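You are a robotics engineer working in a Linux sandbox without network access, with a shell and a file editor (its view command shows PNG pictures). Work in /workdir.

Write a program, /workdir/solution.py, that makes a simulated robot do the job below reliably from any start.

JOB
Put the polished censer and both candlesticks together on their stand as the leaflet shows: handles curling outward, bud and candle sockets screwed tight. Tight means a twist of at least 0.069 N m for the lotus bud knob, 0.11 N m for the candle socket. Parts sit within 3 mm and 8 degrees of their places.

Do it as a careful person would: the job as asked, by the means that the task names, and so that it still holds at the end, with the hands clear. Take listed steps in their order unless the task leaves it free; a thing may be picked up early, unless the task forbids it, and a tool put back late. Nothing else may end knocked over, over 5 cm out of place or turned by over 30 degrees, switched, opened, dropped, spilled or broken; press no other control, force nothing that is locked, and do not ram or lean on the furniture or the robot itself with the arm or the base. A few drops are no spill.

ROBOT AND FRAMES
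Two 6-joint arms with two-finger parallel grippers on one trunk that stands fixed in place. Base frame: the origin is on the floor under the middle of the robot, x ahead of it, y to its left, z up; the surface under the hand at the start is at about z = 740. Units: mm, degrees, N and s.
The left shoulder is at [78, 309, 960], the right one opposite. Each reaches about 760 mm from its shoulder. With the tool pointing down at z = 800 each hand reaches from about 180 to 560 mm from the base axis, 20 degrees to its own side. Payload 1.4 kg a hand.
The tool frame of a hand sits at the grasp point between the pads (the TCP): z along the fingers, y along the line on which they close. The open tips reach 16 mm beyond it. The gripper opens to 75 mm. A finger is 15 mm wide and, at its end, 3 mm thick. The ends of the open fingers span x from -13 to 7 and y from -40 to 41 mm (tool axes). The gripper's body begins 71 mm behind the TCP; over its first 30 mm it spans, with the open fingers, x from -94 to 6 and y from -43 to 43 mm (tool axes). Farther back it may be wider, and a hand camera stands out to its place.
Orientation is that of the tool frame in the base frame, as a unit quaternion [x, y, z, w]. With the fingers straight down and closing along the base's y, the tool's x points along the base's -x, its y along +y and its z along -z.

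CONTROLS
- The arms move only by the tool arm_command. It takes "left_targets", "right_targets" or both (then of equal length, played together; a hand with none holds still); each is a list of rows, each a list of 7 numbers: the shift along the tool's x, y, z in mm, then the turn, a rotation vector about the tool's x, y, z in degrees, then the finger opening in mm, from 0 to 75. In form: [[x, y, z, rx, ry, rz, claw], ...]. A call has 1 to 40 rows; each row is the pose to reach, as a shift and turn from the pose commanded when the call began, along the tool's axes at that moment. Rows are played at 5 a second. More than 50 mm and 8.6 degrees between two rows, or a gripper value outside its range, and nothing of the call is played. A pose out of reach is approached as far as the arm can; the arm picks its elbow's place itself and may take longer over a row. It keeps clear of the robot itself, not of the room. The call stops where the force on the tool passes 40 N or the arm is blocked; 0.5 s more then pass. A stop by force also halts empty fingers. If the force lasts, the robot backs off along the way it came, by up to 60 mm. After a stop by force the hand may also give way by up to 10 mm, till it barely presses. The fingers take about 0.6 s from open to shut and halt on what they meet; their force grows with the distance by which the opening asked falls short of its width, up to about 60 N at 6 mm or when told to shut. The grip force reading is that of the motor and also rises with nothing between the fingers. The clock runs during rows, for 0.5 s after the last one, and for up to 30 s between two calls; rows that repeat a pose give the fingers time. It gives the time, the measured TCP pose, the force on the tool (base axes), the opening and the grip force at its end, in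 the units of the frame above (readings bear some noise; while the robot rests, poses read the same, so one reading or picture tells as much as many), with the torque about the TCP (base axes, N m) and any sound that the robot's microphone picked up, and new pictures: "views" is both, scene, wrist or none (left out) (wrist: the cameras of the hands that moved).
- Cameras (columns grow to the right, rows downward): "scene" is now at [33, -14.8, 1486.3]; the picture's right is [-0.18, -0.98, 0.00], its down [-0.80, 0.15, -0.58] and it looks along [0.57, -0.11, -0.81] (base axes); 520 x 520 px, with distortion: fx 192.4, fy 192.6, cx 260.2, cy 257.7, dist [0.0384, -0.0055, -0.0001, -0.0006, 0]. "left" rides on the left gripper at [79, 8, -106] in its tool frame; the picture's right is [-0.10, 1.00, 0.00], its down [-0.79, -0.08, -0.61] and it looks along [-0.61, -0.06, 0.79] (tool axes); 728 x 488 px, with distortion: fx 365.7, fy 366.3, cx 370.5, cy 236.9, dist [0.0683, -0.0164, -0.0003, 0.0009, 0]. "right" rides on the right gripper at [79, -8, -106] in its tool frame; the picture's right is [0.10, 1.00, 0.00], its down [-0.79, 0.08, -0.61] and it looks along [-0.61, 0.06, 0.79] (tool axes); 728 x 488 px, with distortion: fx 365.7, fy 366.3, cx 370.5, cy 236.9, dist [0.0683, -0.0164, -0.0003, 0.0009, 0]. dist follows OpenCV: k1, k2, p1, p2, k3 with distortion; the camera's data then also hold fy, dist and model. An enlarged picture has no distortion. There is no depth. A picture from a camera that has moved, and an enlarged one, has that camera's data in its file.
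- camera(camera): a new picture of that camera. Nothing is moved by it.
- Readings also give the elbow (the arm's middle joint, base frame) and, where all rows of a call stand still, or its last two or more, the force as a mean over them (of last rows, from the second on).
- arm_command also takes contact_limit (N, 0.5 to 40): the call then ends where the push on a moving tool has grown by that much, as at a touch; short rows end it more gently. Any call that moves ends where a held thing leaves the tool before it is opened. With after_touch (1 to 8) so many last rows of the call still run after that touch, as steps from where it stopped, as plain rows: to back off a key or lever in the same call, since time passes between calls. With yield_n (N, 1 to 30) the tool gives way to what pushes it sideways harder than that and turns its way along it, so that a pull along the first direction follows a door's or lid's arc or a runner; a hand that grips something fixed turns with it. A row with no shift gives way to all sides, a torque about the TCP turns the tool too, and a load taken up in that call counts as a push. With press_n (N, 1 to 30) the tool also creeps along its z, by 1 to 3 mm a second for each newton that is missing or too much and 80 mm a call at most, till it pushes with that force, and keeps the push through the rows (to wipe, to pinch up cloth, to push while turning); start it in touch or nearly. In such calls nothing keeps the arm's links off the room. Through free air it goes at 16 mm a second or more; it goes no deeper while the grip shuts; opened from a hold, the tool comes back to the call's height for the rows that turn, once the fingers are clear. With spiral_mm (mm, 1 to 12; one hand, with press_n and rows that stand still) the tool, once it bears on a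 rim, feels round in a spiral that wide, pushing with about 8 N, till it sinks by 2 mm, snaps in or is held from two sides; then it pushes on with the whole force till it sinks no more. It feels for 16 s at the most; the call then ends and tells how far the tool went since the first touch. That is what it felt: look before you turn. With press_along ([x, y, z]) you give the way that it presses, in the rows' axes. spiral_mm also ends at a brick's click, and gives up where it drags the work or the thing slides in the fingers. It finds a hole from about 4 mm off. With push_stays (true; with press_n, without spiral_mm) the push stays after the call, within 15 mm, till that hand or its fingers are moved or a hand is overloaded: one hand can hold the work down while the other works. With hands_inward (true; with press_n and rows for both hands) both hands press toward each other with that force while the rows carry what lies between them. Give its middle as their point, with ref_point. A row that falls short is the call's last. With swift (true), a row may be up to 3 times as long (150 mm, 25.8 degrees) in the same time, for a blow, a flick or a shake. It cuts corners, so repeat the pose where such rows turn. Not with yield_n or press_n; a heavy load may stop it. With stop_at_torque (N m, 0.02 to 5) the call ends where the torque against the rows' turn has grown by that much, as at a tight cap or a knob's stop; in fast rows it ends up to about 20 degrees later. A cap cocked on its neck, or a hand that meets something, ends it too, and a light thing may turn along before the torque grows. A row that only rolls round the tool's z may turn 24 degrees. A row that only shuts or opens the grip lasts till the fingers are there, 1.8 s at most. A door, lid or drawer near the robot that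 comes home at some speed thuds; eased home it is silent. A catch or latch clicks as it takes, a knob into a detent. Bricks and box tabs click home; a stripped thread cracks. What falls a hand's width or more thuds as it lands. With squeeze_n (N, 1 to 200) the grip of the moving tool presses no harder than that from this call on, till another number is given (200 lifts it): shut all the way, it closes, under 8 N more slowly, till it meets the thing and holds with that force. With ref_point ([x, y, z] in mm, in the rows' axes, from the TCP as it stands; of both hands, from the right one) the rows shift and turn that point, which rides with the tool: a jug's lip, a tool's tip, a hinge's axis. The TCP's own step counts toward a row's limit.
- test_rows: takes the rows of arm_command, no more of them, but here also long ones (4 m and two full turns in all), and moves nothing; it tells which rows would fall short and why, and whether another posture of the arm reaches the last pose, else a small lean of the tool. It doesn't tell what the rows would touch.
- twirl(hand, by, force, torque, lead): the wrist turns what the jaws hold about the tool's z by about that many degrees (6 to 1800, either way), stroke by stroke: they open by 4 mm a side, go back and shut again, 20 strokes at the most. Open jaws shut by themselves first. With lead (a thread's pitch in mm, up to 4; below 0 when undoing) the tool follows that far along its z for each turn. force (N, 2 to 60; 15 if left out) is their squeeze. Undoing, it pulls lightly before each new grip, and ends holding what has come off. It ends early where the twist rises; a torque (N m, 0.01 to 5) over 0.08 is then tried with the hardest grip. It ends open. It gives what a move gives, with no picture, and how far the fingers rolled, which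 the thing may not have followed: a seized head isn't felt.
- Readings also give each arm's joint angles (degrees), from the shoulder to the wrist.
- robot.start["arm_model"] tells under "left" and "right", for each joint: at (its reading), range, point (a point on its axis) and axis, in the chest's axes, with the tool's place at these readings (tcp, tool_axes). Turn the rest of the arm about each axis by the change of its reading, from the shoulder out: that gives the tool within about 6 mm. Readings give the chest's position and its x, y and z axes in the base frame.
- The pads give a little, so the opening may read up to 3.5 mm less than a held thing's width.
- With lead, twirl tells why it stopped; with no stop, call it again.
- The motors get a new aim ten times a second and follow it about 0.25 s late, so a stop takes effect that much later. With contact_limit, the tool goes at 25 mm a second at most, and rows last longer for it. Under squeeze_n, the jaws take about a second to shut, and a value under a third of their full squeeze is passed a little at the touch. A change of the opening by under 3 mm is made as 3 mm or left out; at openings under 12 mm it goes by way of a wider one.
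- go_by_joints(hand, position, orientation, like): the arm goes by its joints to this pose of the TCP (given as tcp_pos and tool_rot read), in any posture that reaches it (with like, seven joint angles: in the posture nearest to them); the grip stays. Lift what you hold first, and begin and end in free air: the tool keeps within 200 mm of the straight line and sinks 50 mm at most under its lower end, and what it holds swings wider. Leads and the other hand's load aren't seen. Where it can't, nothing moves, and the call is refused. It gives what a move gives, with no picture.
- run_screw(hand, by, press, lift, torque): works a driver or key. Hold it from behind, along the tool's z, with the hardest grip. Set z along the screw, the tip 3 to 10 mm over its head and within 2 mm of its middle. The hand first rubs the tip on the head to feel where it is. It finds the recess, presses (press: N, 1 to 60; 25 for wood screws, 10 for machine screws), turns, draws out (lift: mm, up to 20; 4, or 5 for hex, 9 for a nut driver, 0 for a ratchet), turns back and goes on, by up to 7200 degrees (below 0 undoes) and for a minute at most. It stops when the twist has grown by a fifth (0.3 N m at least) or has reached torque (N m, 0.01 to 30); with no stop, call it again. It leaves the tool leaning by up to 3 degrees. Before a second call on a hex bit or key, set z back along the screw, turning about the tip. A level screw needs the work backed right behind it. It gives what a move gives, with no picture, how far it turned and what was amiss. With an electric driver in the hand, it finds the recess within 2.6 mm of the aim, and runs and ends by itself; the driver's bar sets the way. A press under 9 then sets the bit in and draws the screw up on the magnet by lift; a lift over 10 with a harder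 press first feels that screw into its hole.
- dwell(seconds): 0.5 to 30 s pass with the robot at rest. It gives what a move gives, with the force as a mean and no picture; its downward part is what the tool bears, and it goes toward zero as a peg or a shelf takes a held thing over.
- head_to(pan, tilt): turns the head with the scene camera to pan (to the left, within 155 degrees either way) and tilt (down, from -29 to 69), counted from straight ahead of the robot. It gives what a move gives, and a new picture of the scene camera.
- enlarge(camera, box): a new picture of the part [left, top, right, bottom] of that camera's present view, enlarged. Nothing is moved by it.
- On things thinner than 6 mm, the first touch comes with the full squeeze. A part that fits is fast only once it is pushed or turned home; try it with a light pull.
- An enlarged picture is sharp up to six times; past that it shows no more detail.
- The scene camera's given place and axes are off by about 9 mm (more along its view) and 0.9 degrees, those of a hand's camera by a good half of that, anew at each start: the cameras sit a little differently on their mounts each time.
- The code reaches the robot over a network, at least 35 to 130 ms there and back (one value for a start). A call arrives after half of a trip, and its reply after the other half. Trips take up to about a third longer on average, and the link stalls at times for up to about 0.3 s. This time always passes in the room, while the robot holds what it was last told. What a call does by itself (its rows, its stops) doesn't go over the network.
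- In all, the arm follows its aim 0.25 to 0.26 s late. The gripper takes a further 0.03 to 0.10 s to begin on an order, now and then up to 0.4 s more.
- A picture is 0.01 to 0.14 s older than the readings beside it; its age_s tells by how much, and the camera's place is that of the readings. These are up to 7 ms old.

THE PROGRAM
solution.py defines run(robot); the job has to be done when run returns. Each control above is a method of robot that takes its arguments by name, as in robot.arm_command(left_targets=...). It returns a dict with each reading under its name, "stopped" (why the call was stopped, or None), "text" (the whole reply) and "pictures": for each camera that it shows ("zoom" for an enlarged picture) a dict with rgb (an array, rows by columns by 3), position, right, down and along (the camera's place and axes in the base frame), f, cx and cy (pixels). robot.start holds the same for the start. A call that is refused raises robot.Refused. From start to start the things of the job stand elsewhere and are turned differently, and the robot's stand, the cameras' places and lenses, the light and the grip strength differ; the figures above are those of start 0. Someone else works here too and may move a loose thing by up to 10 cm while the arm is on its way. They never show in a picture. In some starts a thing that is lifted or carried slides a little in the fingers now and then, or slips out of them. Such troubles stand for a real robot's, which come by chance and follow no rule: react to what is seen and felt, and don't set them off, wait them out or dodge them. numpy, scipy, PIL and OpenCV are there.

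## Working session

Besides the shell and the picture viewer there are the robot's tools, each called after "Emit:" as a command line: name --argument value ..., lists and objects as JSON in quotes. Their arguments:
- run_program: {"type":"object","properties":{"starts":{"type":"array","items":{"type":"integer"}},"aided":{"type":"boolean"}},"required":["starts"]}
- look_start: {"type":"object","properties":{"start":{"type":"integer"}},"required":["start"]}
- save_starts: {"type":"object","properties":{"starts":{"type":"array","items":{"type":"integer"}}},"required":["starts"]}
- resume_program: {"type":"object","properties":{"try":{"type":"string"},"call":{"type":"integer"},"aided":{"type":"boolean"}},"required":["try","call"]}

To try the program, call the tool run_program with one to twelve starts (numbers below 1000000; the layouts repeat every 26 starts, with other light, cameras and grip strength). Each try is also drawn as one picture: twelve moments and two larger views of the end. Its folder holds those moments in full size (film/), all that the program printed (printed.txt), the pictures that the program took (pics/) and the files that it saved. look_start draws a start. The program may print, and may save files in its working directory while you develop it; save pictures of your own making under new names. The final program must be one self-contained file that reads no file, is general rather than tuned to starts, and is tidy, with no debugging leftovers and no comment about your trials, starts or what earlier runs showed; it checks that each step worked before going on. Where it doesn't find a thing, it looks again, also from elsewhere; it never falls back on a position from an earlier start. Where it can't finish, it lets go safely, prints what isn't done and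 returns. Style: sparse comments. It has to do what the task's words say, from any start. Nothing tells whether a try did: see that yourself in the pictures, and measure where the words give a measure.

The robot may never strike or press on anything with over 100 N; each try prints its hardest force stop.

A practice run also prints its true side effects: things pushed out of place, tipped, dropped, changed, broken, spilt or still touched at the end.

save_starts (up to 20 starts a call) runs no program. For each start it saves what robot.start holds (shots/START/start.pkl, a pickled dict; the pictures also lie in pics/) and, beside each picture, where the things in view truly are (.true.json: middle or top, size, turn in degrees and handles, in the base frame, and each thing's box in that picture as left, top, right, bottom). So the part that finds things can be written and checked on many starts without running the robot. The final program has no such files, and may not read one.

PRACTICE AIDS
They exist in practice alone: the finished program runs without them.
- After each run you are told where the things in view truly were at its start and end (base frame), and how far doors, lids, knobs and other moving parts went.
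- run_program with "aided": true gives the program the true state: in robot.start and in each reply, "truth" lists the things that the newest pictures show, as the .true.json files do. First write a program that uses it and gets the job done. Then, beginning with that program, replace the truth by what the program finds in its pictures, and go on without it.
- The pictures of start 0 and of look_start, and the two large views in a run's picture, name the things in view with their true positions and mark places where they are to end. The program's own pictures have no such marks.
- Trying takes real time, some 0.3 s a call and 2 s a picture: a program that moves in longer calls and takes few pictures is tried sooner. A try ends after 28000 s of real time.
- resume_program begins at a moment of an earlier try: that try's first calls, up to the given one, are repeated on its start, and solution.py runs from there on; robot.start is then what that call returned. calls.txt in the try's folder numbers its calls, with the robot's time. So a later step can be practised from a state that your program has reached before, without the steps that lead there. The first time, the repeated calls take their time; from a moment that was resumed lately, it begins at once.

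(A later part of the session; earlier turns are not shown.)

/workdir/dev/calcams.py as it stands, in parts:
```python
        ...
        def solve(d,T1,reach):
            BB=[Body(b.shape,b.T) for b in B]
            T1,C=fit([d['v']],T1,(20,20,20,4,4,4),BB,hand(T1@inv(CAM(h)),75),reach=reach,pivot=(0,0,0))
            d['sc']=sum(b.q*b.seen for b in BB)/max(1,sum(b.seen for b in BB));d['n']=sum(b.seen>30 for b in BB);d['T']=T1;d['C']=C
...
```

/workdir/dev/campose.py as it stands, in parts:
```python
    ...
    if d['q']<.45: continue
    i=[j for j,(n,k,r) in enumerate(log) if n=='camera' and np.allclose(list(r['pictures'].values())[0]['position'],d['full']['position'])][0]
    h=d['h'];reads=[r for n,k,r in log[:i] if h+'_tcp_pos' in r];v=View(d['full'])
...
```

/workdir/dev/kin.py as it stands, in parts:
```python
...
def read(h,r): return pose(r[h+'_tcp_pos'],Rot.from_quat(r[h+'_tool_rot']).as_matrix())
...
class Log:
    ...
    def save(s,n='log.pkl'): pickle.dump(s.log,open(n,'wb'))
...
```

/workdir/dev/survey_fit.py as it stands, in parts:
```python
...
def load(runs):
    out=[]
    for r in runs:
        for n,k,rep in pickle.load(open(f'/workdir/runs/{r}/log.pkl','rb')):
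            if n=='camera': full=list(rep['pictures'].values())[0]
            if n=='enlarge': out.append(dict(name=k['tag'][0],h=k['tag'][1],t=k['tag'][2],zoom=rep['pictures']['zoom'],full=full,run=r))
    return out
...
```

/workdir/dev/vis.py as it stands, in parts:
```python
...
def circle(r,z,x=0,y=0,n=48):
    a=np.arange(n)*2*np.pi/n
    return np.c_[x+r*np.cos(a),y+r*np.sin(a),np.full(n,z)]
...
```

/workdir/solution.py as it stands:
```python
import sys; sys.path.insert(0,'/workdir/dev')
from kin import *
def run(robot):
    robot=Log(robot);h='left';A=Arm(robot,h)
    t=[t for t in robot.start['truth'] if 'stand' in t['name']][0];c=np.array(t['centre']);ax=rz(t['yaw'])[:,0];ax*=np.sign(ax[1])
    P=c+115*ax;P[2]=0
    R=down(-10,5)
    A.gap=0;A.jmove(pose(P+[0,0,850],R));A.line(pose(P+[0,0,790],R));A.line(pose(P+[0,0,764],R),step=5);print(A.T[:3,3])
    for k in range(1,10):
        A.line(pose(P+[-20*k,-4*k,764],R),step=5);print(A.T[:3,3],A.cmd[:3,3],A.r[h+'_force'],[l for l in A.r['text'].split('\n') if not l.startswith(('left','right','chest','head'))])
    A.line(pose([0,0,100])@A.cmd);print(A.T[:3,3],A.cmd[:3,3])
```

View /workdir/v/a.png

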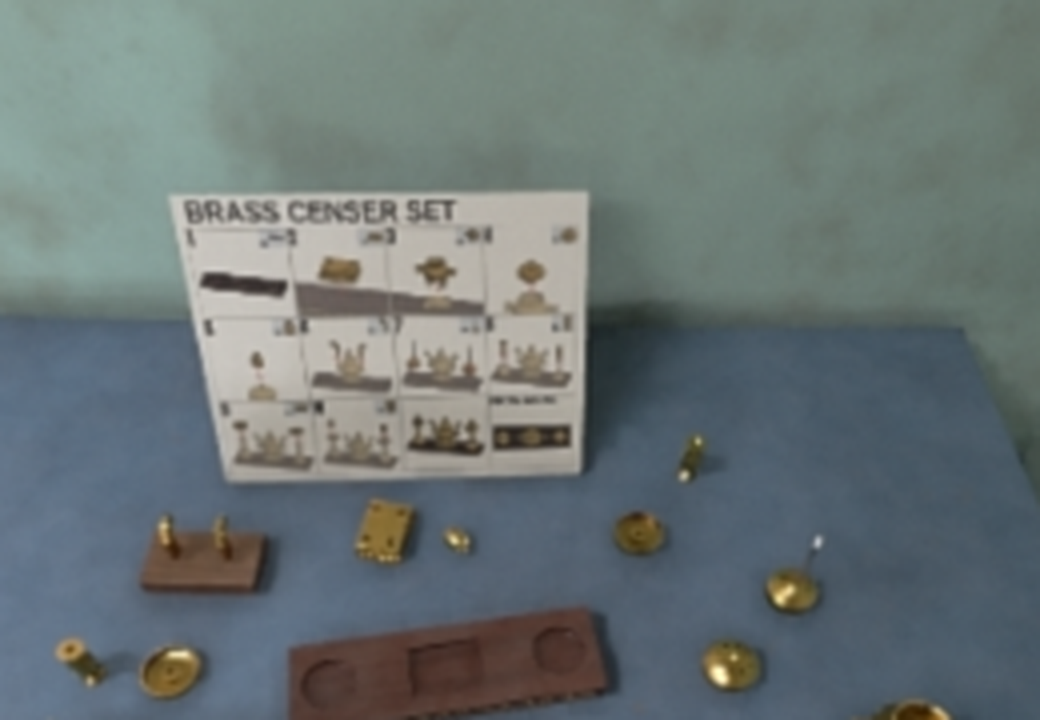

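```bash
mkdir -p /workdir/src; cd /workdir/src; cat > a_base.py <<'E'
"""Assembles the brass censer set on its stand in the leaflet's order.

The scene camera maps the table; outlines of the known parts are fitted to the hand cameras' pictures,
which calibrates the arms and guides each part to its seat. Units: mm, degrees.
"""
from collections import Counter, namedtuple

import cv2
import numpy as np
from scipy.linalg import block_diag
from scipy.spatial import cKDTree
from scipy.spatial.transform import Rotation

TABLE = 740.0
SIDE = {'left': 1, 'right': -1}
inv, norm = np.linalg.inv, np.linalg.norm


class Trouble(Exception):
    """A step did not work out as planned."""


# ---------------------------------------------------------------- poses

def turn(i, j, angle):
    a = np.radians(angle)
    T = np.zeros(np.shape(a) + (4, 4)) + np.eye(4)
    T[..., i, i] = T[..., j, j] = np.cos(a)
    T[..., j, i], T[..., i, j] = np.sin(a), -np.sin(a)
    return T


def rx(angle):
    return turn(1, 2, angle)


def ry(angle):
    return turn(2, 0, angle)


def rz(angle):
    return turn(0, 1, angle)


def shift(x=0, y=0, z=0):
    T = np.zeros(np.broadcast(x, y, z).shape + (4, 4)) + np.eye(4)
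    T[..., 0, 3], T[..., 1, 3], T[..., 2, 3] = x, y, z
    return T


def pose(position, rotation):
    T = shift(*position)
    T[:3, :3] = rotation.as_matrix()
    return T


def apply(T, X):
    return X @ np.swapaxes(T[..., :3, :3], -1, -2) + (T[..., None, :3, 3] if T.ndim > 2 else T[:3, 3])


def nudge(T, d, about=None):
    """T shifted by d[:3] and turned by the rotation vector d[3:] about a point, its own origin by default."""
    about = T[:3, 3] if about is None else about
    return pose(about + d[:3], Rotation.from_rotvec(d[3:], degrees=True)) @ shift(*-about) @ T


def between(A, B):
    """The nudge that takes A to B."""
    R = Rotation.from_matrix(B[..., :3, :3] @ np.swapaxes(A[..., :3, :3], -1, -2))
    return np.concatenate([(B - A)[..., :3, 3], R.as_rotvec(degrees=True)], -1)


def spread(sigma, axes=np.eye(4)):
    """Covariance of a nudge whose deviations are given along the axes of a pose."""
    A = block_diag(axes[:3, :3], axes[:3, :3]) * sigma
    return A @ A.T


def unit(v):
    return v / (norm(v, axis=-1, keepdims=True) + 1e-12)


def wrap(angle, period=360):
    return (angle + period / 2) % period - period / 2


def yaw(T):
    return np.degrees(np.arctan2(-T[..., 0, 1], T[..., 1, 1]))


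def tilt(T):
    return np.degrees(np.arccos(np.clip(T[..., 2, 2], -1, 1)))
E
cat > b_shapes.py <<'E'
# ---------------------------------------------------------------- shapes

def lathe(profile, x=0, y=0):
    n = 48 if max(r for r, _ in profile) > 13 else 28
    a = np.arange(n) * 2 * np.pi / n
    return np.array([np.c_[x + r * np.cos(a), y + r * np.sin(a), np.full(n, z)] for r, z in profile])


def boxes(rings):
    return np.array([[[x1, y0, z], [x1, y1, z], [x0, y1, z], [x0, y0, z]] for x0, x1, y0, y1, z in rings], float)


def slab(profile, x=0):
    return boxes([(x - a, x + a, -b, b, z) for a, b, z in profile])


def plate(profile, half):
    return boxes([(x0, x1, -half, half, z) for x0, x1, z in profile])


class Shape:
    """A solid made of lofts (stacks of rings); a loft that runs downward is a hole."""

    def __init__(self, lofts, colour='brass', steel=(), step=1.2, cell=.5, crease=33):
        self.solids = [L for L in lofts if L[-1, 0, 2] > L[0, 0, 2]]
        self.colour, self.cell = colour, cell
        self.corners = np.concatenate([L.reshape(-1, 3) for L in self.solids])
        self.lo, self.hi = self.corners.min(0), self.corners.max(0)
        self.mid = (self.lo + self.hi) / 2
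        self.radius = norm(self.corners - self.mid, axis=1).max()
        self._sample_edges(lofts, steel, step, crease)
        self._fill(lofts)
        self._sample_skin()

    def _sample_edges(self, lofts, steel, step, crease):
        rows, tinted = [], []
        for i, L in enumerate(lofts):
            hole, ahead = L[-1, 0, 2] < L[0, 0, 2], np.roll(L, -1, 1)
            faces = unit(np.cross(ahead[:-1] - L[1:], ahead[1:] - L[:-1]))
            up = np.zeros_like(faces[:1]) + [0, 0, 1]
            capped = np.concatenate([up if hole else -up, faces, up])
            rings = np.stack([L, ahead, capped[:-1], capped[1:]], 2).reshape(-1, 4, 3)
            seams = np.stack([L[:-1], L[1:], faces, np.roll(faces, 1, 1)], 2).reshape(-1, 4, 3)
            rows += [rings, seams]
            tinted += [not hole and i not in steel] * (len(rings) + len(seams))
        E = np.concatenate(rows)
        length = norm(E[:, 1] - E[:, 0], axis=1)
        n = np.maximum(1, np.round(length / step)).astype(int)
        i = np.repeat(np.arange(len(E)), n)
        t = (np.arange(len(i)) - np.repeat(np.cumsum(n) - n, n) + .5) / n[i]
        self.points = E[i, 0] + (E[i, 1] - E[i, 0]) * t[:, None]
        self.tangent, self.face_a, self.face_b = unit(E[i, 1] - E[i, 0]), E[i, 2], E[i, 3]
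        self.length, self.tinted = (length / n)[i], np.array(tinted)[i]
        self.sharp = (self.face_a * self.face_b).sum(1) < np.cos(np.radians(crease))

    def _fill(self, lofts):
        self.origin = self.lo - 2 * self.cell
        grid = np.zeros(np.ceil((self.hi - self.lo) / self.cell).astype(int)[::-1] + 5, np.uint8)
        for L in lofts:
            hole = L[-1, 0, 2] < L[0, 0, 2]
            L = L[::-1] if hole else L
            z, inset = L[:, 0, 2], (-1 if hole else .8) * self.cell
            for k, layer in enumerate(grid):
                h = self.origin[2] + k * self.cell
                if z[0] + inset <= h <= z[-1] - inset:
                    u = np.interp(h, z, np.arange(len(z)))
                    j = min(int(u), len(z) - 2)
                    ring = (L[j] + (L[j + 1] - L[j]) * (u - j) - self.origin)[:, :2] / self.cell
                    cv2.fillPoly(layer, [np.round(ring * 16).astype(np.int32)], int(not hole), shift=4)
        self.grid = np.array([cv2.erode(layer, np.ones((3, 3))) for layer in grid], bool)

    def _sample_skin(self):
        padded = np.pad(self.grid, 1)
        inner = np.logical_and.reduce([np.roll(padded, s, a) for s in (-1, 1) for a in range(3)])[1:-1, 1:-1, 1:-1]
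        X = np.r_[self.points, np.argwhere(self.grid & ~inner)[:, ::-1] * self.cell + self.origin]
        self.skin, self.rough = (X[np.unique(np.floor(X / d), axis=0, return_index=True)[1]]
                                 for d in (max(3, 2 * self.cell), 9))

    def hides(self, T, X, eye):
        """Which of the points X the shape, standing at T, hides from the eye."""
        X = (X - T[:3, 3]) @ T[:3, :3]
        ray = (eye - T[:3, 3]) @ T[:3, :3] - X
        far = norm(ray, axis=1)
        ray = ray / far[:, None] + 1e-9
        a, b = (self.lo - X) / ray, (self.hi - X) / ray
        t0 = np.maximum(np.minimum(a, b).max(1), 2.4 * self.cell)
        t1 = np.minimum(np.maximum(a, b).min(1), far)
        hidden = t1 > t0
        t = t0[hidden, None] + (t1 - t0)[hidden, None] * np.linspace(0, 1, 48) ** 1.3
        at = (X[hidden, None] + ray[hidden, None] * t[..., None] - self.origin) / self.cell + .5
        at = np.clip(at.astype(np.int32), 0, np.array(self.grid.shape[::-1]) - 1)
        hidden[hidden] = self.grid[at[..., 2], at[..., 1], at[..., 0]].any(1)
        return hidden


LEGS = [(x, y) for x in (-21, 21) for y in (-14, 14)]
EAR, RECESS = 44.2, 115
SHAPES = {
    'stand': Shape([slab([(155, 48, 0), (155, 48, 25)]), slab([(36.6, 26.6, 25), (36.6, 26.6, 19)])]
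                   + [lathe([(26.7, 25), (26.7, 19)], x) for x in (-RECESS, RECESS)], 'wood', step=2.5, cell=1),
    'block': Shape([slab([(60, 35, 0), (60, 35, 22)])], 'wood', step=2.5, cell=1),
    'leaflet': Shape([boxes([(-211, 211, -91, -80, 0), (-211, 211, 91, 102, 266)])], 'paper', step=6, cell=3),
    'plinth': Shape([slab([(35, 25, 0), (36, 26, 1), (36, 26, 12), (35.4, 25.4, 12.7)]),
                     slab([(33, 24, 12.7), (33, 24, 22)])] + [lathe([(5.15, 22), (5.15, 15)], *p) for p in LEGS]),
    'bowl': Shape([lathe([(14.6, 17.9), (32.7, 28.8), (36.5, 37.8), (36.5, 43.6), (33.9, 51.9), (27.4, 58.1),
                          (27, 68.8)])]
                  + [lathe([(2, 0), (3.9, 1.4), (3.9, 10.6), (7, 21.5), (7, 24)], *p) for p in LEGS]
                  + [slab([(11.5, 6.9, 36.7), (11.5, 6.9, 53.3)], x) for x in (-44.5, 44.5)]
                  + [lathe([(23.9, 68.8), (23.9, 30)])]
                  + [slab([(3.4, 3.35, 53.3), (3.4, 3.35, 40.3)], x) for x in (-EAR, EAR)]),
    'lid': Shape([lathe([(21.5, 0), (23.4, 2), (23.4, 6.5)]),
                  lathe([(28, 6), (28, 15), (22, 22), (10, 27), (2.5, 27.7)]),
                  lathe([(2.5, 27.4), (2.5, 35.6), (1.5, 36.6)])], steel=[2]),
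    'bud': Shape([lathe([(8.6, 0), (10, 3.6), (10, 14.3), (6.2, 23.2), (.8, 30.5)]),
                  lathe([(2.8, 11), (2.8, 1), (3.8, 0)])], step=.8),
    'handle': Shape([slab([(2.2, 2.2, 0), (3, 3, 1.5), (3, 3, 12)]),
                     plate([(-7.5, 7.5, 12.3), (-5.5, 5.5, 38), (-1.4, 11, 46), (3, 17.5, 54.5), (16, 17.5, 57.2)], 3),
                     plate([(17.5 - 6.3 * np.cos(a), 17.5 + 6.3 * np.cos(a), 51 + 6.3 * np.sin(a))
                            for a in np.linspace(-1.4, 1.4, 9)], 3.4)], step=.8),
    'foot': Shape([lathe([(25, 0), (26, 1), (26, 15), (15, 21), (9, 28.5), (11, 33.3)]),
                   lathe([(3, 33.3), (3, 107.3), (1.8, 108.5)])], steel=[1]),
    'stem': Shape([lathe([(11.5, 0), (11.5, 4), (7, 8), (7.5, 13), (12, 21), (12, 34), (7.5, 42), (7, 47), (11.5, 51),
                          (11.5, 55)]), lathe([(4.8, 55), (3.6, 54), (3.6, 0)])]),
    'dish': Shape([lathe([(22, 0), (28, 4), (28, 13)]), lathe([(26, 13), (26, 4), (20, 3.5)]),
                   lathe([(10, 3.5), (10, 10)]), lathe([(3.6, 10), (3.6, 0)])]),
    'socket': Shape([lathe([(9, 0), (11, 5), (11, 27), (12.5, 30)]), lathe([(8, 30), (8, 15)]),
                     lathe([(3.3, 11), (3.3, 1), (4.4, 0)])], step=.8),
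}
NEEDED = Counter(stand=1, block=1, leaflet=1, plinth=1, bowl=1, lid=1, bud=1, handle=2, foot=2, stem=2, dish=2,
                 socket=2)
ROUND = {'lid', 'bud', 'foot', 'stem', 'dish', 'socket'}
FALLEN = {'bud': [ry(90)], 'socket': [ry(87), ry(180)], 'stem': [ry(90)], 'handle': [rx(90), rx(-90)]}

# A finger's sections from its root to its tip: z, back x, front x, inner y, outer y.
FINGER = np.array([(-71, -94, 8, 2.5, 28), (-44, -58.9, 7.2, 2.5, 18.4), (-29.7, -42.2, 7.2, .7, 12.5),
                   (-13.1, -28.8, 6.8, 0, 6.2), (14, -9.1, 6.1, 0, 1.9), (16, -4.6, 3.8, 0, .7)])


def finger_loft(side, gap=0, grow=0):
    rings = [[(front + grow, inner - grow, z), (front + grow, outer + grow, z),
              (back - grow, (outer if z > 0 else .7 * outer) + grow, z), (back - grow, inner - grow, z)][::side]
             for z, back, front, inner, outer in FINGER]
    L = (np.array(rings) + [0, gap / 2, 0]) * [1, side, 1]
    L[-1, :, 2] += grow
    return L


FINGER_SHAPES = {side: Shape([finger_loft(side, grow=.8)], None, step=4, cell=1) for side in (1, -1)}
PALM_SHAPE = Shape([slab([(55, 100, -110), (55, 100, -58)], -42)], None, step=20, cell=4)


class Body:
    """A shape at a pose. With a covariance, a fit may move it; it also follows its base."""

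    def __init__(self, shape, T, cov=None, base=None):
        self.shape, self.T, self.cov, self.base = shape, T, cov, base
        self.score = self.seen = self.contrast = 0

    @property
    def centre(self):
        return apply(self.T, self.shape.mid)

    def chain(self):
        """The body and all that it rests on."""
        return [self] + (self.base.chain() if self.base else [])


class Thing(Body):
    def __init__(self, kind, T):
        super().__init__(SHAPES[kind], T)
        self.kind = kind


def resting(kind, T, height=TABLE):
    """T, raised or lowered till the shape stands on a level surface."""
    return shift(z=height - apply(T, SHAPES[kind].corners)[:, 2].min()) @ T
E
cat > c_vision.py <<'E'
# ---------------------------------------------------------------- pictures

def camera_pose(pic):
    return pose(pic['position'], Rotation.from_matrix(np.c_[pic['right'], pic['down'], pic['along']]))


def stitch(pics):
    """One picture out of enlargements that share their viewpoint."""
    f = min(p['f'] for p in pics)
    ends = np.array([(np.array([(0, 0), p['rgb'].shape[1::-1]]) - (p['cx'], p['cy'])) / p['f'] for p in pics])
    lo, hi = ends[:, 0].min(0), ends[:, 1].max(0)
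    size, centre = tuple(int(v) for v in (hi - lo) * f), -lo * f
    total = 0
    for p in pics:
        k = f / p['f']
        ramps = [np.minimum(np.arange(n) + 1, n - np.arange(n)).clip(0, 30) for n in p['rgb'].shape[:2]]
        weight = np.minimum.outer(*ramps)[..., None] ** 2
        place = np.array([[k, 0, centre[0] - k * p['cx']], [0, k, centre[1] - k * p['cy']]])
        total = total + cv2.warpAffine(np.dstack([p['rgb'] * weight, weight]).astype(np.float32), place, size)
    rgb = (total[..., :3] / np.maximum(total[..., 3:], 1e-3)).round().astype(np.uint8)
    return dict(pics[0], rgb=rgb, f=f, cx=centre[0], cy=centre[1])


class View:
    """A picture without distortion and the pose T of its camera."""

    def __init__(self, pic, T=None):
        self.rgb, self.f, self.c = pic['rgb'], pic['f'], np.array([pic['cx'], pic['cy']])
        if 'dist' in pic:
            K, plain = (np.array([[self.f, 0, self.c[0]], [0, fy, self.c[1]], [0, 0, 1]]) for fy in (pic['fy'], self.f))
            self.rgb = cv2.undistort(self.rgb, K, np.array(pic['dist']), None, plain)
        self.T = camera_pose(pic) if T is None else T
        self.size = np.array(self.rgb.shape[1::-1])
        self.valid = cv2.erode(self.rgb.any(2).astype(np.uint8), np.ones((9, 9)), borderValue=0) > 0
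        self._levels, self._masks = {}, None

    def level(self, blur):
        if blur not in self._levels:
            self._levels[blur] = np.log(cv2.GaussianBlur(self.rgb.astype(np.float32), (0, 0), blur) + 25)
        return self._levels[blur]

    def mask(self, colour):
        if self._masks is None:
            L = np.log(cv2.GaussianBlur(self.rgb.astype(np.float32), (0, 0), 1) + 6)
            red, warm = L[..., 0] - L[..., 1], L[..., 1] - L[..., 2]
            blue = (red + warm < -.12) & (warm < 0)
            if blue.mean() > .05:
                red = red - np.clip(np.median(red[blue]) + .15, -.08, .08)
                warm = warm - np.clip(np.median(warm[blue]) + .13, -.08, .08)
            brass = (warm > .28 + .8 * np.maximum(red, 0)) & (red > -.15)
            masks = dict(table=(red + warm < -.13) & (warm < 0), brass=brass, wood=(red > .17) & (warm < .1 + .9 * red))
            masks['paper'] = ~masks['table'] & ~masks['wood'] & (L[..., 1] > 4.3)
            self._masks = {k: cv2.morphologyEx(m.astype(np.uint8), cv2.MORPH_CLOSE, np.ones((3, 3)))
                           for k, m in masks.items()}
        return self._masks[colour]

    def local(self, X):
        return (X - self.T[:3, 3]) @ self.T[:3, :3]

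    def project(self, X):
        X = self.local(X)
        return self.f * X[..., :2] / np.maximum(X[..., 2:], 1) + self.c

    def on_level(self, u, height):
        ray = self.T[:3, :3] @ np.r_[(u - self.c) / self.f, 1]
        return self.T[:3, 3] + ray * (height - self.T[2, 3]) / min(ray[2], -1e-3)

    def paint(self, image, body, origin=0, scale=1, value=1):
        for L in body.shape.solids:
            X = apply(body.T, L)
            if self.local(X)[..., 2].min() > 10:
                u = np.round(((self.project(X) - origin + .5) / scale - .5) * 16).astype(np.int32)
                for j in range(len(L) - 1):
                    cv2.fillConvexPoly(image, cv2.convexHull(u[j:j + 2].reshape(-1, 2)), value, shift=4)
        return image


def read_at(image, u):
    u = u.astype(np.float32).reshape(len(u), -1, 2)
    return cv2.remap(image, u[..., 0], u[..., 1], cv2.INTER_LINEAR, borderMode=cv2.BORDER_REPLICATE)


# ---------------------------------------------------------------- fitting shapes to pictures

Outline = namedtuple('Outline', 'X u normal rim spacing')


def outline(view, body, blockers, most=400, border=0):
    """Points on the body's visible edges, with their pixels and outward normals in the picture."""
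    shape, eye = body.shape, view.T[:3, 3]
    toward = (eye - body.T[:3, 3]) @ body.T[:3, :3] - shape.points
    a, b = (np.einsum('ij,ij->i', face, toward) > 0 for face in (shape.face_a, shape.face_b))
    k = np.flatnonzero((a != b) | (a & shape.sharp))
    X = apply(body.T, shape.points[k])
    u = view.project(X)
    keep = (view.local(X)[:, 2] > 20) & (u > -border).all(1) & (u < view.size - 1 + border).all(1)
    if not border:
        keep[keep] = view.valid[tuple(u[keep].astype(int).T[::-1])]
    stride = 1 + keep.sum() // (2 * most)
    k, X = k[keep][::stride], X[keep][::stride]
    sight = unit(body.centre - eye)
    for other in blockers:
        off = other.centre - eye
        if len(k) and norm(np.cross(off, sight)) < other.shape.radius + shape.radius * 1.3:
            keep = ~other.shape.hides(other.T, X, eye)
            k, X = k[keep], X[keep]
    u, R = view.project(X), .1 * body.T[:3, :3].T
    along = view.project(X + shape.tangent[k] @ R) - u
    normal = unit(along[:, ::-1] * [1, -1])
    outward = view.project(X + (shape.face_a + shape.face_b)[k] @ R) - u
    normal *= np.where((outward * normal).sum(1) < 0, -1, 1)[:, None]
    keep = norm(along, axis=1) * view.local(X)[:, 2] / view.f > .025
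    spacing = norm(along, axis=1) * 10 * shape.length[k] * stride
    return Outline(X[keep], u[keep], normal[keep], ((a != b) & shape.tinted)[k][keep], spacing[keep])


def edges(view, line, reach):
    """Offsets along each normal, and how much each looks like an edge."""
    step = max(1, round(reach / 16))
    d = np.arange(-np.ceil(reach / step) - 2, np.ceil(reach / step) + 3) * step
    aside = line.normal[:, ::-1] * [-1.5 * step, 1.5 * step]
    rays = [read_at(view.level(.8 * step), (line.u + s * aside)[:, None] + line.normal[:, None] * d[:, None])
            for s in (-1, 0, 1)]
    mean = sum(rays) / 3
    slope = norm(mean[:, 2:] - mean[:, :-2], axis=2)
    a, b, c = slope[:, :-2], slope[:, 1:-1], slope[:, 2:]
    peak = (b > a) & (b >= c) & (b > .025)
    clean = np.maximum(b - .7 * norm(rays[2] - rays[0], axis=2)[:, 2:-2], 0) ** 2
    offset = d[2:-2] + peak * step * .5 * (a - c) / np.minimum(a - 2 * b + c, -1e-9)
    return offset, peak * clean / (clean + .06 ** 2)


def pixel_rates(view, line, about):
    X = view.local(line.X)
    g = np.c_[line.normal, -(line.normal * X[:, :2]).sum(1) / X[:, 2]] * view.f / X[:, 2:] @ view.T[:3, :3].T
    return np.c_[g, np.radians(np.cross(line.X - about, g))]


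def fit(view, bodies, others=(), camera=None, reach=(12, 6, 3)):
    """Moves the free bodies, and the camera if it has a covariance, so that the outlines meet the edges."""
    free = [b for b in bodies if b.cov is not None]
    prior = block_diag(*[inv(c) for c in [np.eye(6) * 1e-9 if camera is None else camera] + [b.cov for b in free]])
    total, H = np.zeros(len(prior)), prior
    for px in reach:
        data = {}
        for body in bodies:
            body.score = body.seen = 0
            line = outline(view, body, [*bodies, *others])
            if len(line.u) >= 8:
                J = np.zeros((len(line.u), len(prior)))
                J[:, :6] = -pixel_rates(view, line, view.T[:3, 3])
                for i, mover in enumerate(free, 1):
                    if mover in body.chain():
                        J[:, 6 * i:6 * i + 6] = pixel_rates(view, line, mover.T[:3, 3])
                data[body] = (*edges(view, line, px), J, np.minimum(line.spacing / 60, .1), line)
        if not data:
            break
        offset, strength, J, share = (np.concatenate([row[i] for row in data.values()]) for i in range(4))
        d = np.zeros(len(prior))
        for s in np.geomspace(px / 2, max(px / 6, .6), 8):
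            miss = offset - (J @ d)[:, None]
            p = strength * np.exp(-.5 * (miss / s) ** 2)
            p *= share[:, None] / (p.sum(1, keepdims=True) + .15) / s ** 2
            H = (J.T * p.sum(1)) @ J + prior
            d = d + np.linalg.solve(H, J.T @ (p * miss).sum(1) - prior @ (total + d))
        total += d
        for body, (offset, strength, J, share, line) in data.items():
            hit = (strength * np.exp(-.5 * (offset - (J @ d)[:, None]) ** 2)).max(1)
            body.score, body.seen = np.average(hit, weights=line.spacing), line.spacing.sum()
            if body.shape.colour and line.rim.any():
                sides = read_at(view.mask(body.shape.colour), line.u[:, None] + line.normal[:, None] * [[-4], [4]])
                body.fill, body.contrast = sides[line.rim, 0].mean(), (sides[line.rim] @ [1., -1.]).mean()
        view.T = nudge(view.T, d[:6])
        pivots = {b: b.T[:3, 3] for b in free}
        for body in bodies:
            for mover in body.chain():
                if mover in pivots:
                    body.T = nudge(body.T, d[6:].reshape(-1, 6)[free.index(mover)], pivots[mover])
    return inv(H)[:6, :6]


def search(view, bodies, others, cov, about, rng):
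    """The common nudge of the bodies, within its covariance, that lays them best over their colours."""
    lines = {b: outline(view, b, [b, *others], 60, view.f * .2) for b in bodies}
    mean, scatter, info = np.zeros(6), 1.5 * cov, inv(cov)
    for n, blur in ((2500, 6), (800, 5), (500, 3), (400, 2), (400, 2)):
        blur *= view.f / 365
        d = rng.multivariate_normal(mean, scatter, n)
        R = Rotation.from_rotvec(d[:, 3:], degrees=True).as_matrix()
        soft = {c: cv2.GaussianBlur((view.mask(c) * view.valid).astype(np.float32), (0, 0), blur)
                for c in {b.shape.colour for b in bodies}}
        score = -np.einsum('ni,ij,nj->n', d, info, d)
        for body, line in lines.items():
            if line.rim.any():
                u = view.project((line.X[line.rim] - about) @ R.transpose(0, 2, 1) + (about + d[:, :3])[:, None])
                step = line.normal[line.rim] * blur
                gain = read_at(soft[body.shape.colour], u - step) - read_at(soft[body.shape.colour], u + step)
                gain *= ((u > blur * 3) & (u < view.size - blur * 3)).all(2)
                score += gain @ line.spacing[line.rim] * 365 / view.f
        elite = d[np.argsort(-score)[:12]]
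        mean, scatter = elite[0], (elite - elite[0]).T @ (elite - elite[0]) / 24 + scatter * .08
    return mean


# ---------------------------------------------------------------- finding things

def level_cov(lateral, turning):
    return spread([lateral, lateral, .2, .2, .2, turning])


def ways_to_rest(kind):
    upright = [0] if kind in ROUND else np.arange(0, 360 if kind == 'leaflet' else 180, 10)
    ways = [] if kind == 'handle' else [rz(upright)]
    ways += [rz([0] if kind in ROUND and tilt(T) > 170 else np.arange(0, 360, 20)) @ T for T in FALLEN.get(kind, ())]
    return ways


def judge(view, thing, others, reach):
    """Fits a guessed thing and rates it."""
    thing.cov = level_cov(8, 12)
    fit(view, [thing], others, reach=reach)
    thing.rating = thing.score + .5 * thing.contrast
    return thing


def guesses(view, kind, spot, votes, known):
    """The best placings of a kind of thing near a spot on the table, one list for each way to rest."""
    shape = SHAPES[kind]
    spot = view.on_level(spot, TABLE + min(shape.mid[2], 25))
    px = view.f / view.local(spot)[2]
    scale = max(1, round(px * shape.radius / 22))
    half = int(px * shape.radius / scale * 1.15) + 2
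    corner = np.round(view.project(spot)) - 2 * half * scale
    place = np.array([[1, 0, -corner[0]], [0, 1, -corner[1]]])
    window = cv2.resize(cv2.warpAffine(votes, place, (4 * half * scale,) * 2), (4 * half,) * 2,
                        interpolation=cv2.INTER_AREA)
    for way in ways_to_rest(kind):
        found = []
        for R in way:
            thing = Thing(kind, resting(kind, R @ shift(*-shape.mid)))
            thing.T = shift(*(view.on_level(view.project(spot), thing.centre[2]) - thing.centre)) @ thing.T
            stamp = view.paint(np.zeros((2 * half,) * 2, np.float32), thing, corner + half * scale, scale)
            _, gain, _, at = cv2.minMaxLoc(cv2.matchTemplate(window, stamp, cv2.TM_CCORR))
            u = view.project(thing.centre) + (np.array(at) - half) * scale
            thing.T = shift(*(view.on_level(u, thing.centre[2]) - thing.centre)) @ thing.T
            found.append((gain * scale ** 2, thing))
        yield sorted(found, key=lambda pair: -pair[0])[:1 if len(way) == 1 else 4]


def find(view, known, others=()):
    """Things that the picture shows on the table and that are missing from the known ones."""
    blue = cv2.morphologyEx(view.mask('table'), cv2.MORPH_OPEN, np.ones((15, 15)))
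    if not blue.any():
        return []
    top = cv2.fillConvexPoly(np.zeros_like(blue), cv2.convexHull(cv2.findNonZero(blue)), 1) * view.valid
    new = []
    for colour in ('paper', 'wood', 'brass', 'brass'):
        have = [*known, *new]
        if colour == 'brass':
            new += handles_in_block(view, have)
            have = [*known, *new]
        kinds = [k for k in NEEDED - Counter(t.kind for t in have) if SHAPES[k].colour == colour]
        taken = np.zeros_like(top)
        for body in [*others] + [t for t in have if t.shape.colour in (colour, 'paper')]:
            view.paint(taken, body)
        open_ = top * (1 - cv2.dilate(taken, np.ones((7, 7))))
        mask = view.mask(colour) * open_
        votes = (mask - open_ * (1. - mask) * np.where(view.mask('table'), 1, .2)).astype(np.float32)
        mask = cv2.morphologyEx(mask, cv2.MORPH_OPEN, np.ones((5, 5)))
        _, _, stats, spots = cv2.connectedComponentsWithStats(cv2.morphologyEx(mask, cv2.MORPH_CLOSE, np.ones((5, 5))))
        rated = []
        for area, spot in zip(stats[1:, 4], spots[1:]):
            px = view.f / view.local(view.on_level(spot, TABLE))[2]
            if kinds and area > {'brass': 150, 'wood': 2000, 'paper': 8000}[colour] * px ** 2:
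                options = [pair for k in kinds for way in guesses(view, k, spot, votes, have) for pair in way]
                best = max(gain for gain, _ in options)
                rated += [judge(view, t, [*have, *others], np.array([.3, .15, 0, 0]) * px * min(t.shape.radius, 80) + 3)
                          for gain, t in options if gain > max(.55 * best, .2 * area)]
        for thing in sorted(rated, key=lambda t: -t.rating):
            have = [*known, *new]
            spare = (NEEDED - Counter(t.kind for t in have))[thing.kind]
            if spare and thing.rating > .62 and not any(overlap(thing, t) for t in have if t.kind != 'leaflet'):
                new.append(thing)
    return new


def overlap(a, b):
    if norm(a.centre - b.centre) > a.shape.radius + b.shape.radius:
        return False
    inside = [apply(inv(q.T) @ p.T, p.shape.rough) for p, q in ((a, b), (b, a))]
    return any(((X > q.shape.lo + 1) & (X < q.shape.hi - 1)).all(1).mean() > .25 for X, q in zip(inside, (b, a)))


def handles_in_block(view, have):
    new = []
    for block in (t for t in have if t.kind == 'block'):
        for x in (-28, 28):
            if sum(t.kind == 'handle' for t in have) + len(new) < NEEDED['handle']:
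                ways = [Thing('handle', block.T @ shift(x, 0, 10) @ rz(a)) for a in (-90, 90)]
                for thing in ways:
                    thing.cov = level_cov(1, 2)
                    fit(view, [thing], have, reach=(4, 3))
                    thing.rating, thing.base = thing.score + .5 * thing.contrast, block
                best = max(ways, key=lambda t: t.rating)
                if best.rating > .55 and not any(overlap(best, t) for t in have if t.kind == 'handle'):
                    new.append(best)
    return new
E
cat > ../build.py <<'E'
import glob,sys
def source(): return '\n\n'.join(open(f).read() for f in sorted(glob.glob('/workdir/src/*.py')))
if __name__=='__main__':
    s=source();open('/workdir/dev/sol.py','w').write(s)
    if sys.argv[1:]==['final']: open('/workdir/solution.py','w').write(s)
    elif sys.argv[1:]: open('/workdir/solution.py','w').write(s+'\n\n'+open('/workdir/dev/hooks.py').read()+'\n\n'+open(f'/workdir/dev/{sys.argv[1]}.py').read())
E
cat > ../dev/dbg.py <<'E'
import pickle,time,numpy as np,cv2
from PIL import Image
np.set_printoptions(precision=2,suppress=True,linewidth=170)
def overlay(S,view,bodies,others=(),scale=1):
    im=cv2.resize(view.rgb,None,fx=scale,fy=scale,interpolation=cv2.INTER_CUBIC)
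    for b in bodies:
        l=S['outline'](view,b,[*bodies,*others],3000)
        for p,s in zip(l.u,l.rim): cv2.circle(im,tuple(int(v) for v in np.round(((p+.5)*scale-.5)*16)),9,(255,0,255) if s else (0,255,255),-1,cv2.LINE_AA,4)
    return im
def tile(ims,out='/workdir/v/a.png',cols=3,scale=1):
    ims=[cv2.resize(i,None,fx=scale,fy=scale,interpolation=cv2.INTER_AREA) for i in ims]
    h=max(i.shape[0] for i in ims);w=max(i.shape[1] for i in ims);M=np.zeros((h*((len(ims)+cols-1)//cols),w*cols,3),np.uint8)
    for k,i in enumerate(ims): M[k//cols*h:k//cols*h+i.shape[0],k%cols*w:k%cols*w+i.shape[1]]=i
    Image.fromarray(M).save(out)
def kind_of(t): return {'knob':'bud'}.get(t['name'].split()[-1],t['name'].split()[-1])
E
cat > ../dev/t_find.py <<'E'
import time;t=time.time()
from sol import *
from dbg import *
print('import',time.time()-t)
M=pickle.load(open('mosaics.pkl','rb'));ims=[]
for s,(m,truth) in M.items():
    t=time.time();v=View(m);T=find(v,[]);t=time.time()-t
    print(s,f'{t:.1f}s missing',dict(NEEDED-Counter(b.kind for b in T)),' '.join(f'{b.kind[:4]}{b.rating:.2f}' for b in T))
    for b in T: b.cov=level_cov(15,5);b.base=None
    fit(v,[b for b in T if b.kind!='leaflet'],camera=spread([6,6,9,.9,.9,.9]),reach=(8,4,3,3))
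    A,B=[],[];msg=''
    for tr in truth:
        c=[b for b in T if b.kind==kind_of(tr)]
        if not c: continue
        b=min(c,key=lambda b:norm(b.centre-tr['centre']));A.append(b.centre[:2]);B.append(tr['centre'][:2])
        if b.kind not in ROUND or tr['tilt']>45: msg+=f" {b.kind[:4]} {wrap(yaw(b.T)-tr['yaw'],360 if b.kind in('handle','bud','socket') else 180):.0f}"
    A,B=np.array(A),np.array(B);a=(A-A.mean(0))@[1,1j];b=(B-B.mean(0))@[1,1j];k=(a.conj()@b)/(a.conj()@a)
    print('   off',(A-B).mean(0),'rot %.2f scale %.4f'%(np.degrees(np.angle(k)),abs(k)),'res',abs(a*k/abs(k)-b).round(1),msg)
    ims.append(overlay(globals(),v,T))
tile(ims[3:7:3],cols=1)
E
cd /workdir; python3 build.py; cd dev; OPENBLAS_NUM_THREADS=1 python3 t_find.py
```

```text
import 1.2570788860321045
0 2.3s missing {} leaf0.64 stan1.06 bloc0.98 hand1.09 hand1.09 lid1.26 sock1.18 bud1.18 foot1.06 foot1.05 stem1.04 dish1.03 plin1.00 bowl0.98 sock0.86 dish0.78 stem1.06
   off [-7.44 -7.83] rot -1.39 scale 0.9090 res [ 20.6  29.6  19.3 204.8  25.3  23.   27.3 184.   24.5  20.8  24.1  18.7  26.  328.8  22.8]  stan 1 plin 1 bowl 1 hand 1 hand 1 bud -178 sock -11 sock 180
3 2.3s missing {} leaf0.85 stan1.27 bloc1.13 hand1.07 hand1.03 lid1.31 sock1.30 sock1.27 foot1.16 stem1.14 foot1.14 plin1.13 dish1.10 stem1.08 dish1.07 bowl1.06 bud0.72
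   off [-17.59  -9.87] rot -0.09 scale 0.9790 res [  7.8   6.2   8.8   6.4   7.1   8.1   6.2   7.6   6.8   9.3   6.9   8.4 106.6   5.8   7.2   6.5]  stan -0 plin -0 bowl 1 hand 1 hand 2 bud -166 sock -180 sock -180 bloc 0
5 2.1s missing {} leaf0.71 bloc1.11 stan0.84 hand1.05 hand1.05 sock1.23 lid1.19 dish1.15 stem1.12 stem1.04 plin1.01 dish0.97 foot0.95 bowl0.92 foot0.89 sock0.88 bud1.08
   off [22.3  28.68] rot -1.32 scale 0.9277 res [ 45.   39.   47.3  35.5  43.1  34.9  41.3  37.5  42.5  36.6  50.   40.4  38.5  42.5 603.1  43.3]  stan -1 plin -0 bowl -1 hand 1 hand 1 bud 180 sock 180 sock 21 bloc -1
7 3.8s missing {'block': 1} leaf0.74 stan1.06 bud1.28 sock1.24 lid1.23 stem1.17 dish1.16 sock1.14 dish1.09 foot1.05 plin0.99 bowl0.93 foot0.92 stem0.89 hand0.68 hand0.65
   off [29.38 22.72] rot 5.07 scale 0.8656 res [ 37.2  45.1  37.2  27.5  53.   43.3  55.5  46.4   3.9  47.4 472.1  24.1  49.   28.9  45.9  15.9]  stan -0 plin -0 bowl -0 hand 113 hand 113 bud -178 sock -180 sock -180 leaf -1
9 3.4s missing {'block': 1, 'handle': 2} leaf0.69 stan0.91 lid1.21 sock1.20 sock1.19 stem1.04 dish0.97 plin0.97 foot0.89 bowl0.89 dish0.74 bud0.66 stem1.00 foot0.94
   off [-6.98 32.27] rot 1.66 scale 0.6836 res [ 29.8  27.5  30.2 541.1  36.8  35.3 536.6  25.   19.4  22.3 237.4  35.8  33.2]  stan -0 plin 0 bowl -0 bud 175 sock 180 sock -179
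10 3.7s missing {'block': 1, 'handle': 2} leaf0.91 stan1.12 bud1.31 lid1.29 plin1.15 foot1.12 sock1.10 foot1.10 dish1.09 sock1.07 stem1.06 dish1.06 bowl1.00 stem1.04
   off [10.1   0.26] rot -0.45 scale 0.9978 res [0.3 0.4 0.5 0.4 1.5 0.3 0.4 1.6 0.9 0.1 0.8 0.8 0.5]  stan 1 plin 1 bowl 0 bud 178 sock -180 sock -179
12 2.1s missing {} leaf1.04 stan0.98 bloc0.90 hand1.11 hand1.13 bud1.30 lid1.18 sock1.09 stem1.06 foot1.05 dish1.04 stem1.03 plin0.97 foot0.94 bowl0.93 sock0.85 dish0.73
   off [-2.22 23.4 ] rot -0.39 scale 0.9441 res [ 21.1  23.3  23.4 104.7  19.8  21.   21.  138.6  19.8  24.9  21.4  22.6  23.3  17.4 313.   19.6]  stan -0 plin -1 bowl -1 hand 0 hand 0 bud -177 sock 179 sock 53 bloc -0
14 2.3s missing {} leaf0.67 stan1.22 bloc1.18 hand1.08 hand1.07 sock1.29 lid1.28 foot1.16 stem1.15 stem1.14 dish1.12 dish1.09 plin1.08 foot1.07 bowl1.02 sock0.90 bud1.18
   off [ 33.33 -15.77] rot 0.38 scale 0.9597 res [ 21.2  21.7  19.4  20.4  24.6  22.1  23.8  25.   24.2  19.9  21.6  21.7  19.  328.8  20.9  24.1]  stan 0 plin 1 bowl 0 hand 1 hand 1 bud -177 sock -142 sock -179 bloc 0
```

```bash
cd /workdir; ls; ls src dev runs; wc -l src/*.py; cat build.py
```

```text
build.py
dev
mont.py
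pics
runs
shots
solution.py
src
start0
v
dev:
__pycache__
armfit.py
armfit2.py
armfit3.py
ba.out
ba.py
calcams.pkl
calcams.py
campose.py
cams.pkl
chk.py
dbg.py
finger.json
fingerfit.py
geom.json
hand.py
kin.py
models.py
mosaic.py
mosaics.pkl
plot.py
show.py
sol.py
survey_fit.py
t_find.py
views.pkl
vis.py

runs:
002_start0
004_start1
005_start1
006_start1
007_start2
008_start2
009_start2
010_start2
011_start2
012_start2
013_start4
014_start15
015_start11
016_start0
016_start10
016_start12
016_start14
016_start3
016_start5
016_start7
016_start9
017_start10
017_start14
017_start3
017_start9
018_start3
019_start3
019_start9
020_start9
021_start9

src:
a_base.py
b_shapes.py
c_vision.py
   92 src/a_base.py
  176 src/b_shapes.py
  307 src/c_vision.py
  575 total
import glob,sys
def source(): return '\n\n'.join(open(f).read() for f in sorted(glob.glob('/workdir/src/*.py')))
if __name__=='__main__':
    s=source();open('/workdir/dev/sol.py','w').write(s)
    if sys.argv[1:]==['final']: open('/workdir/solution.py','w').write(s)
    elif sys.argv[1:]: open('/workdir/solution.py','w').write(s+'\n\n'+open('/workdir/dev/hooks.py').read()+'\n\n'+open(f'/workdir/dev/{sys.argv[1]}.py').read())
```

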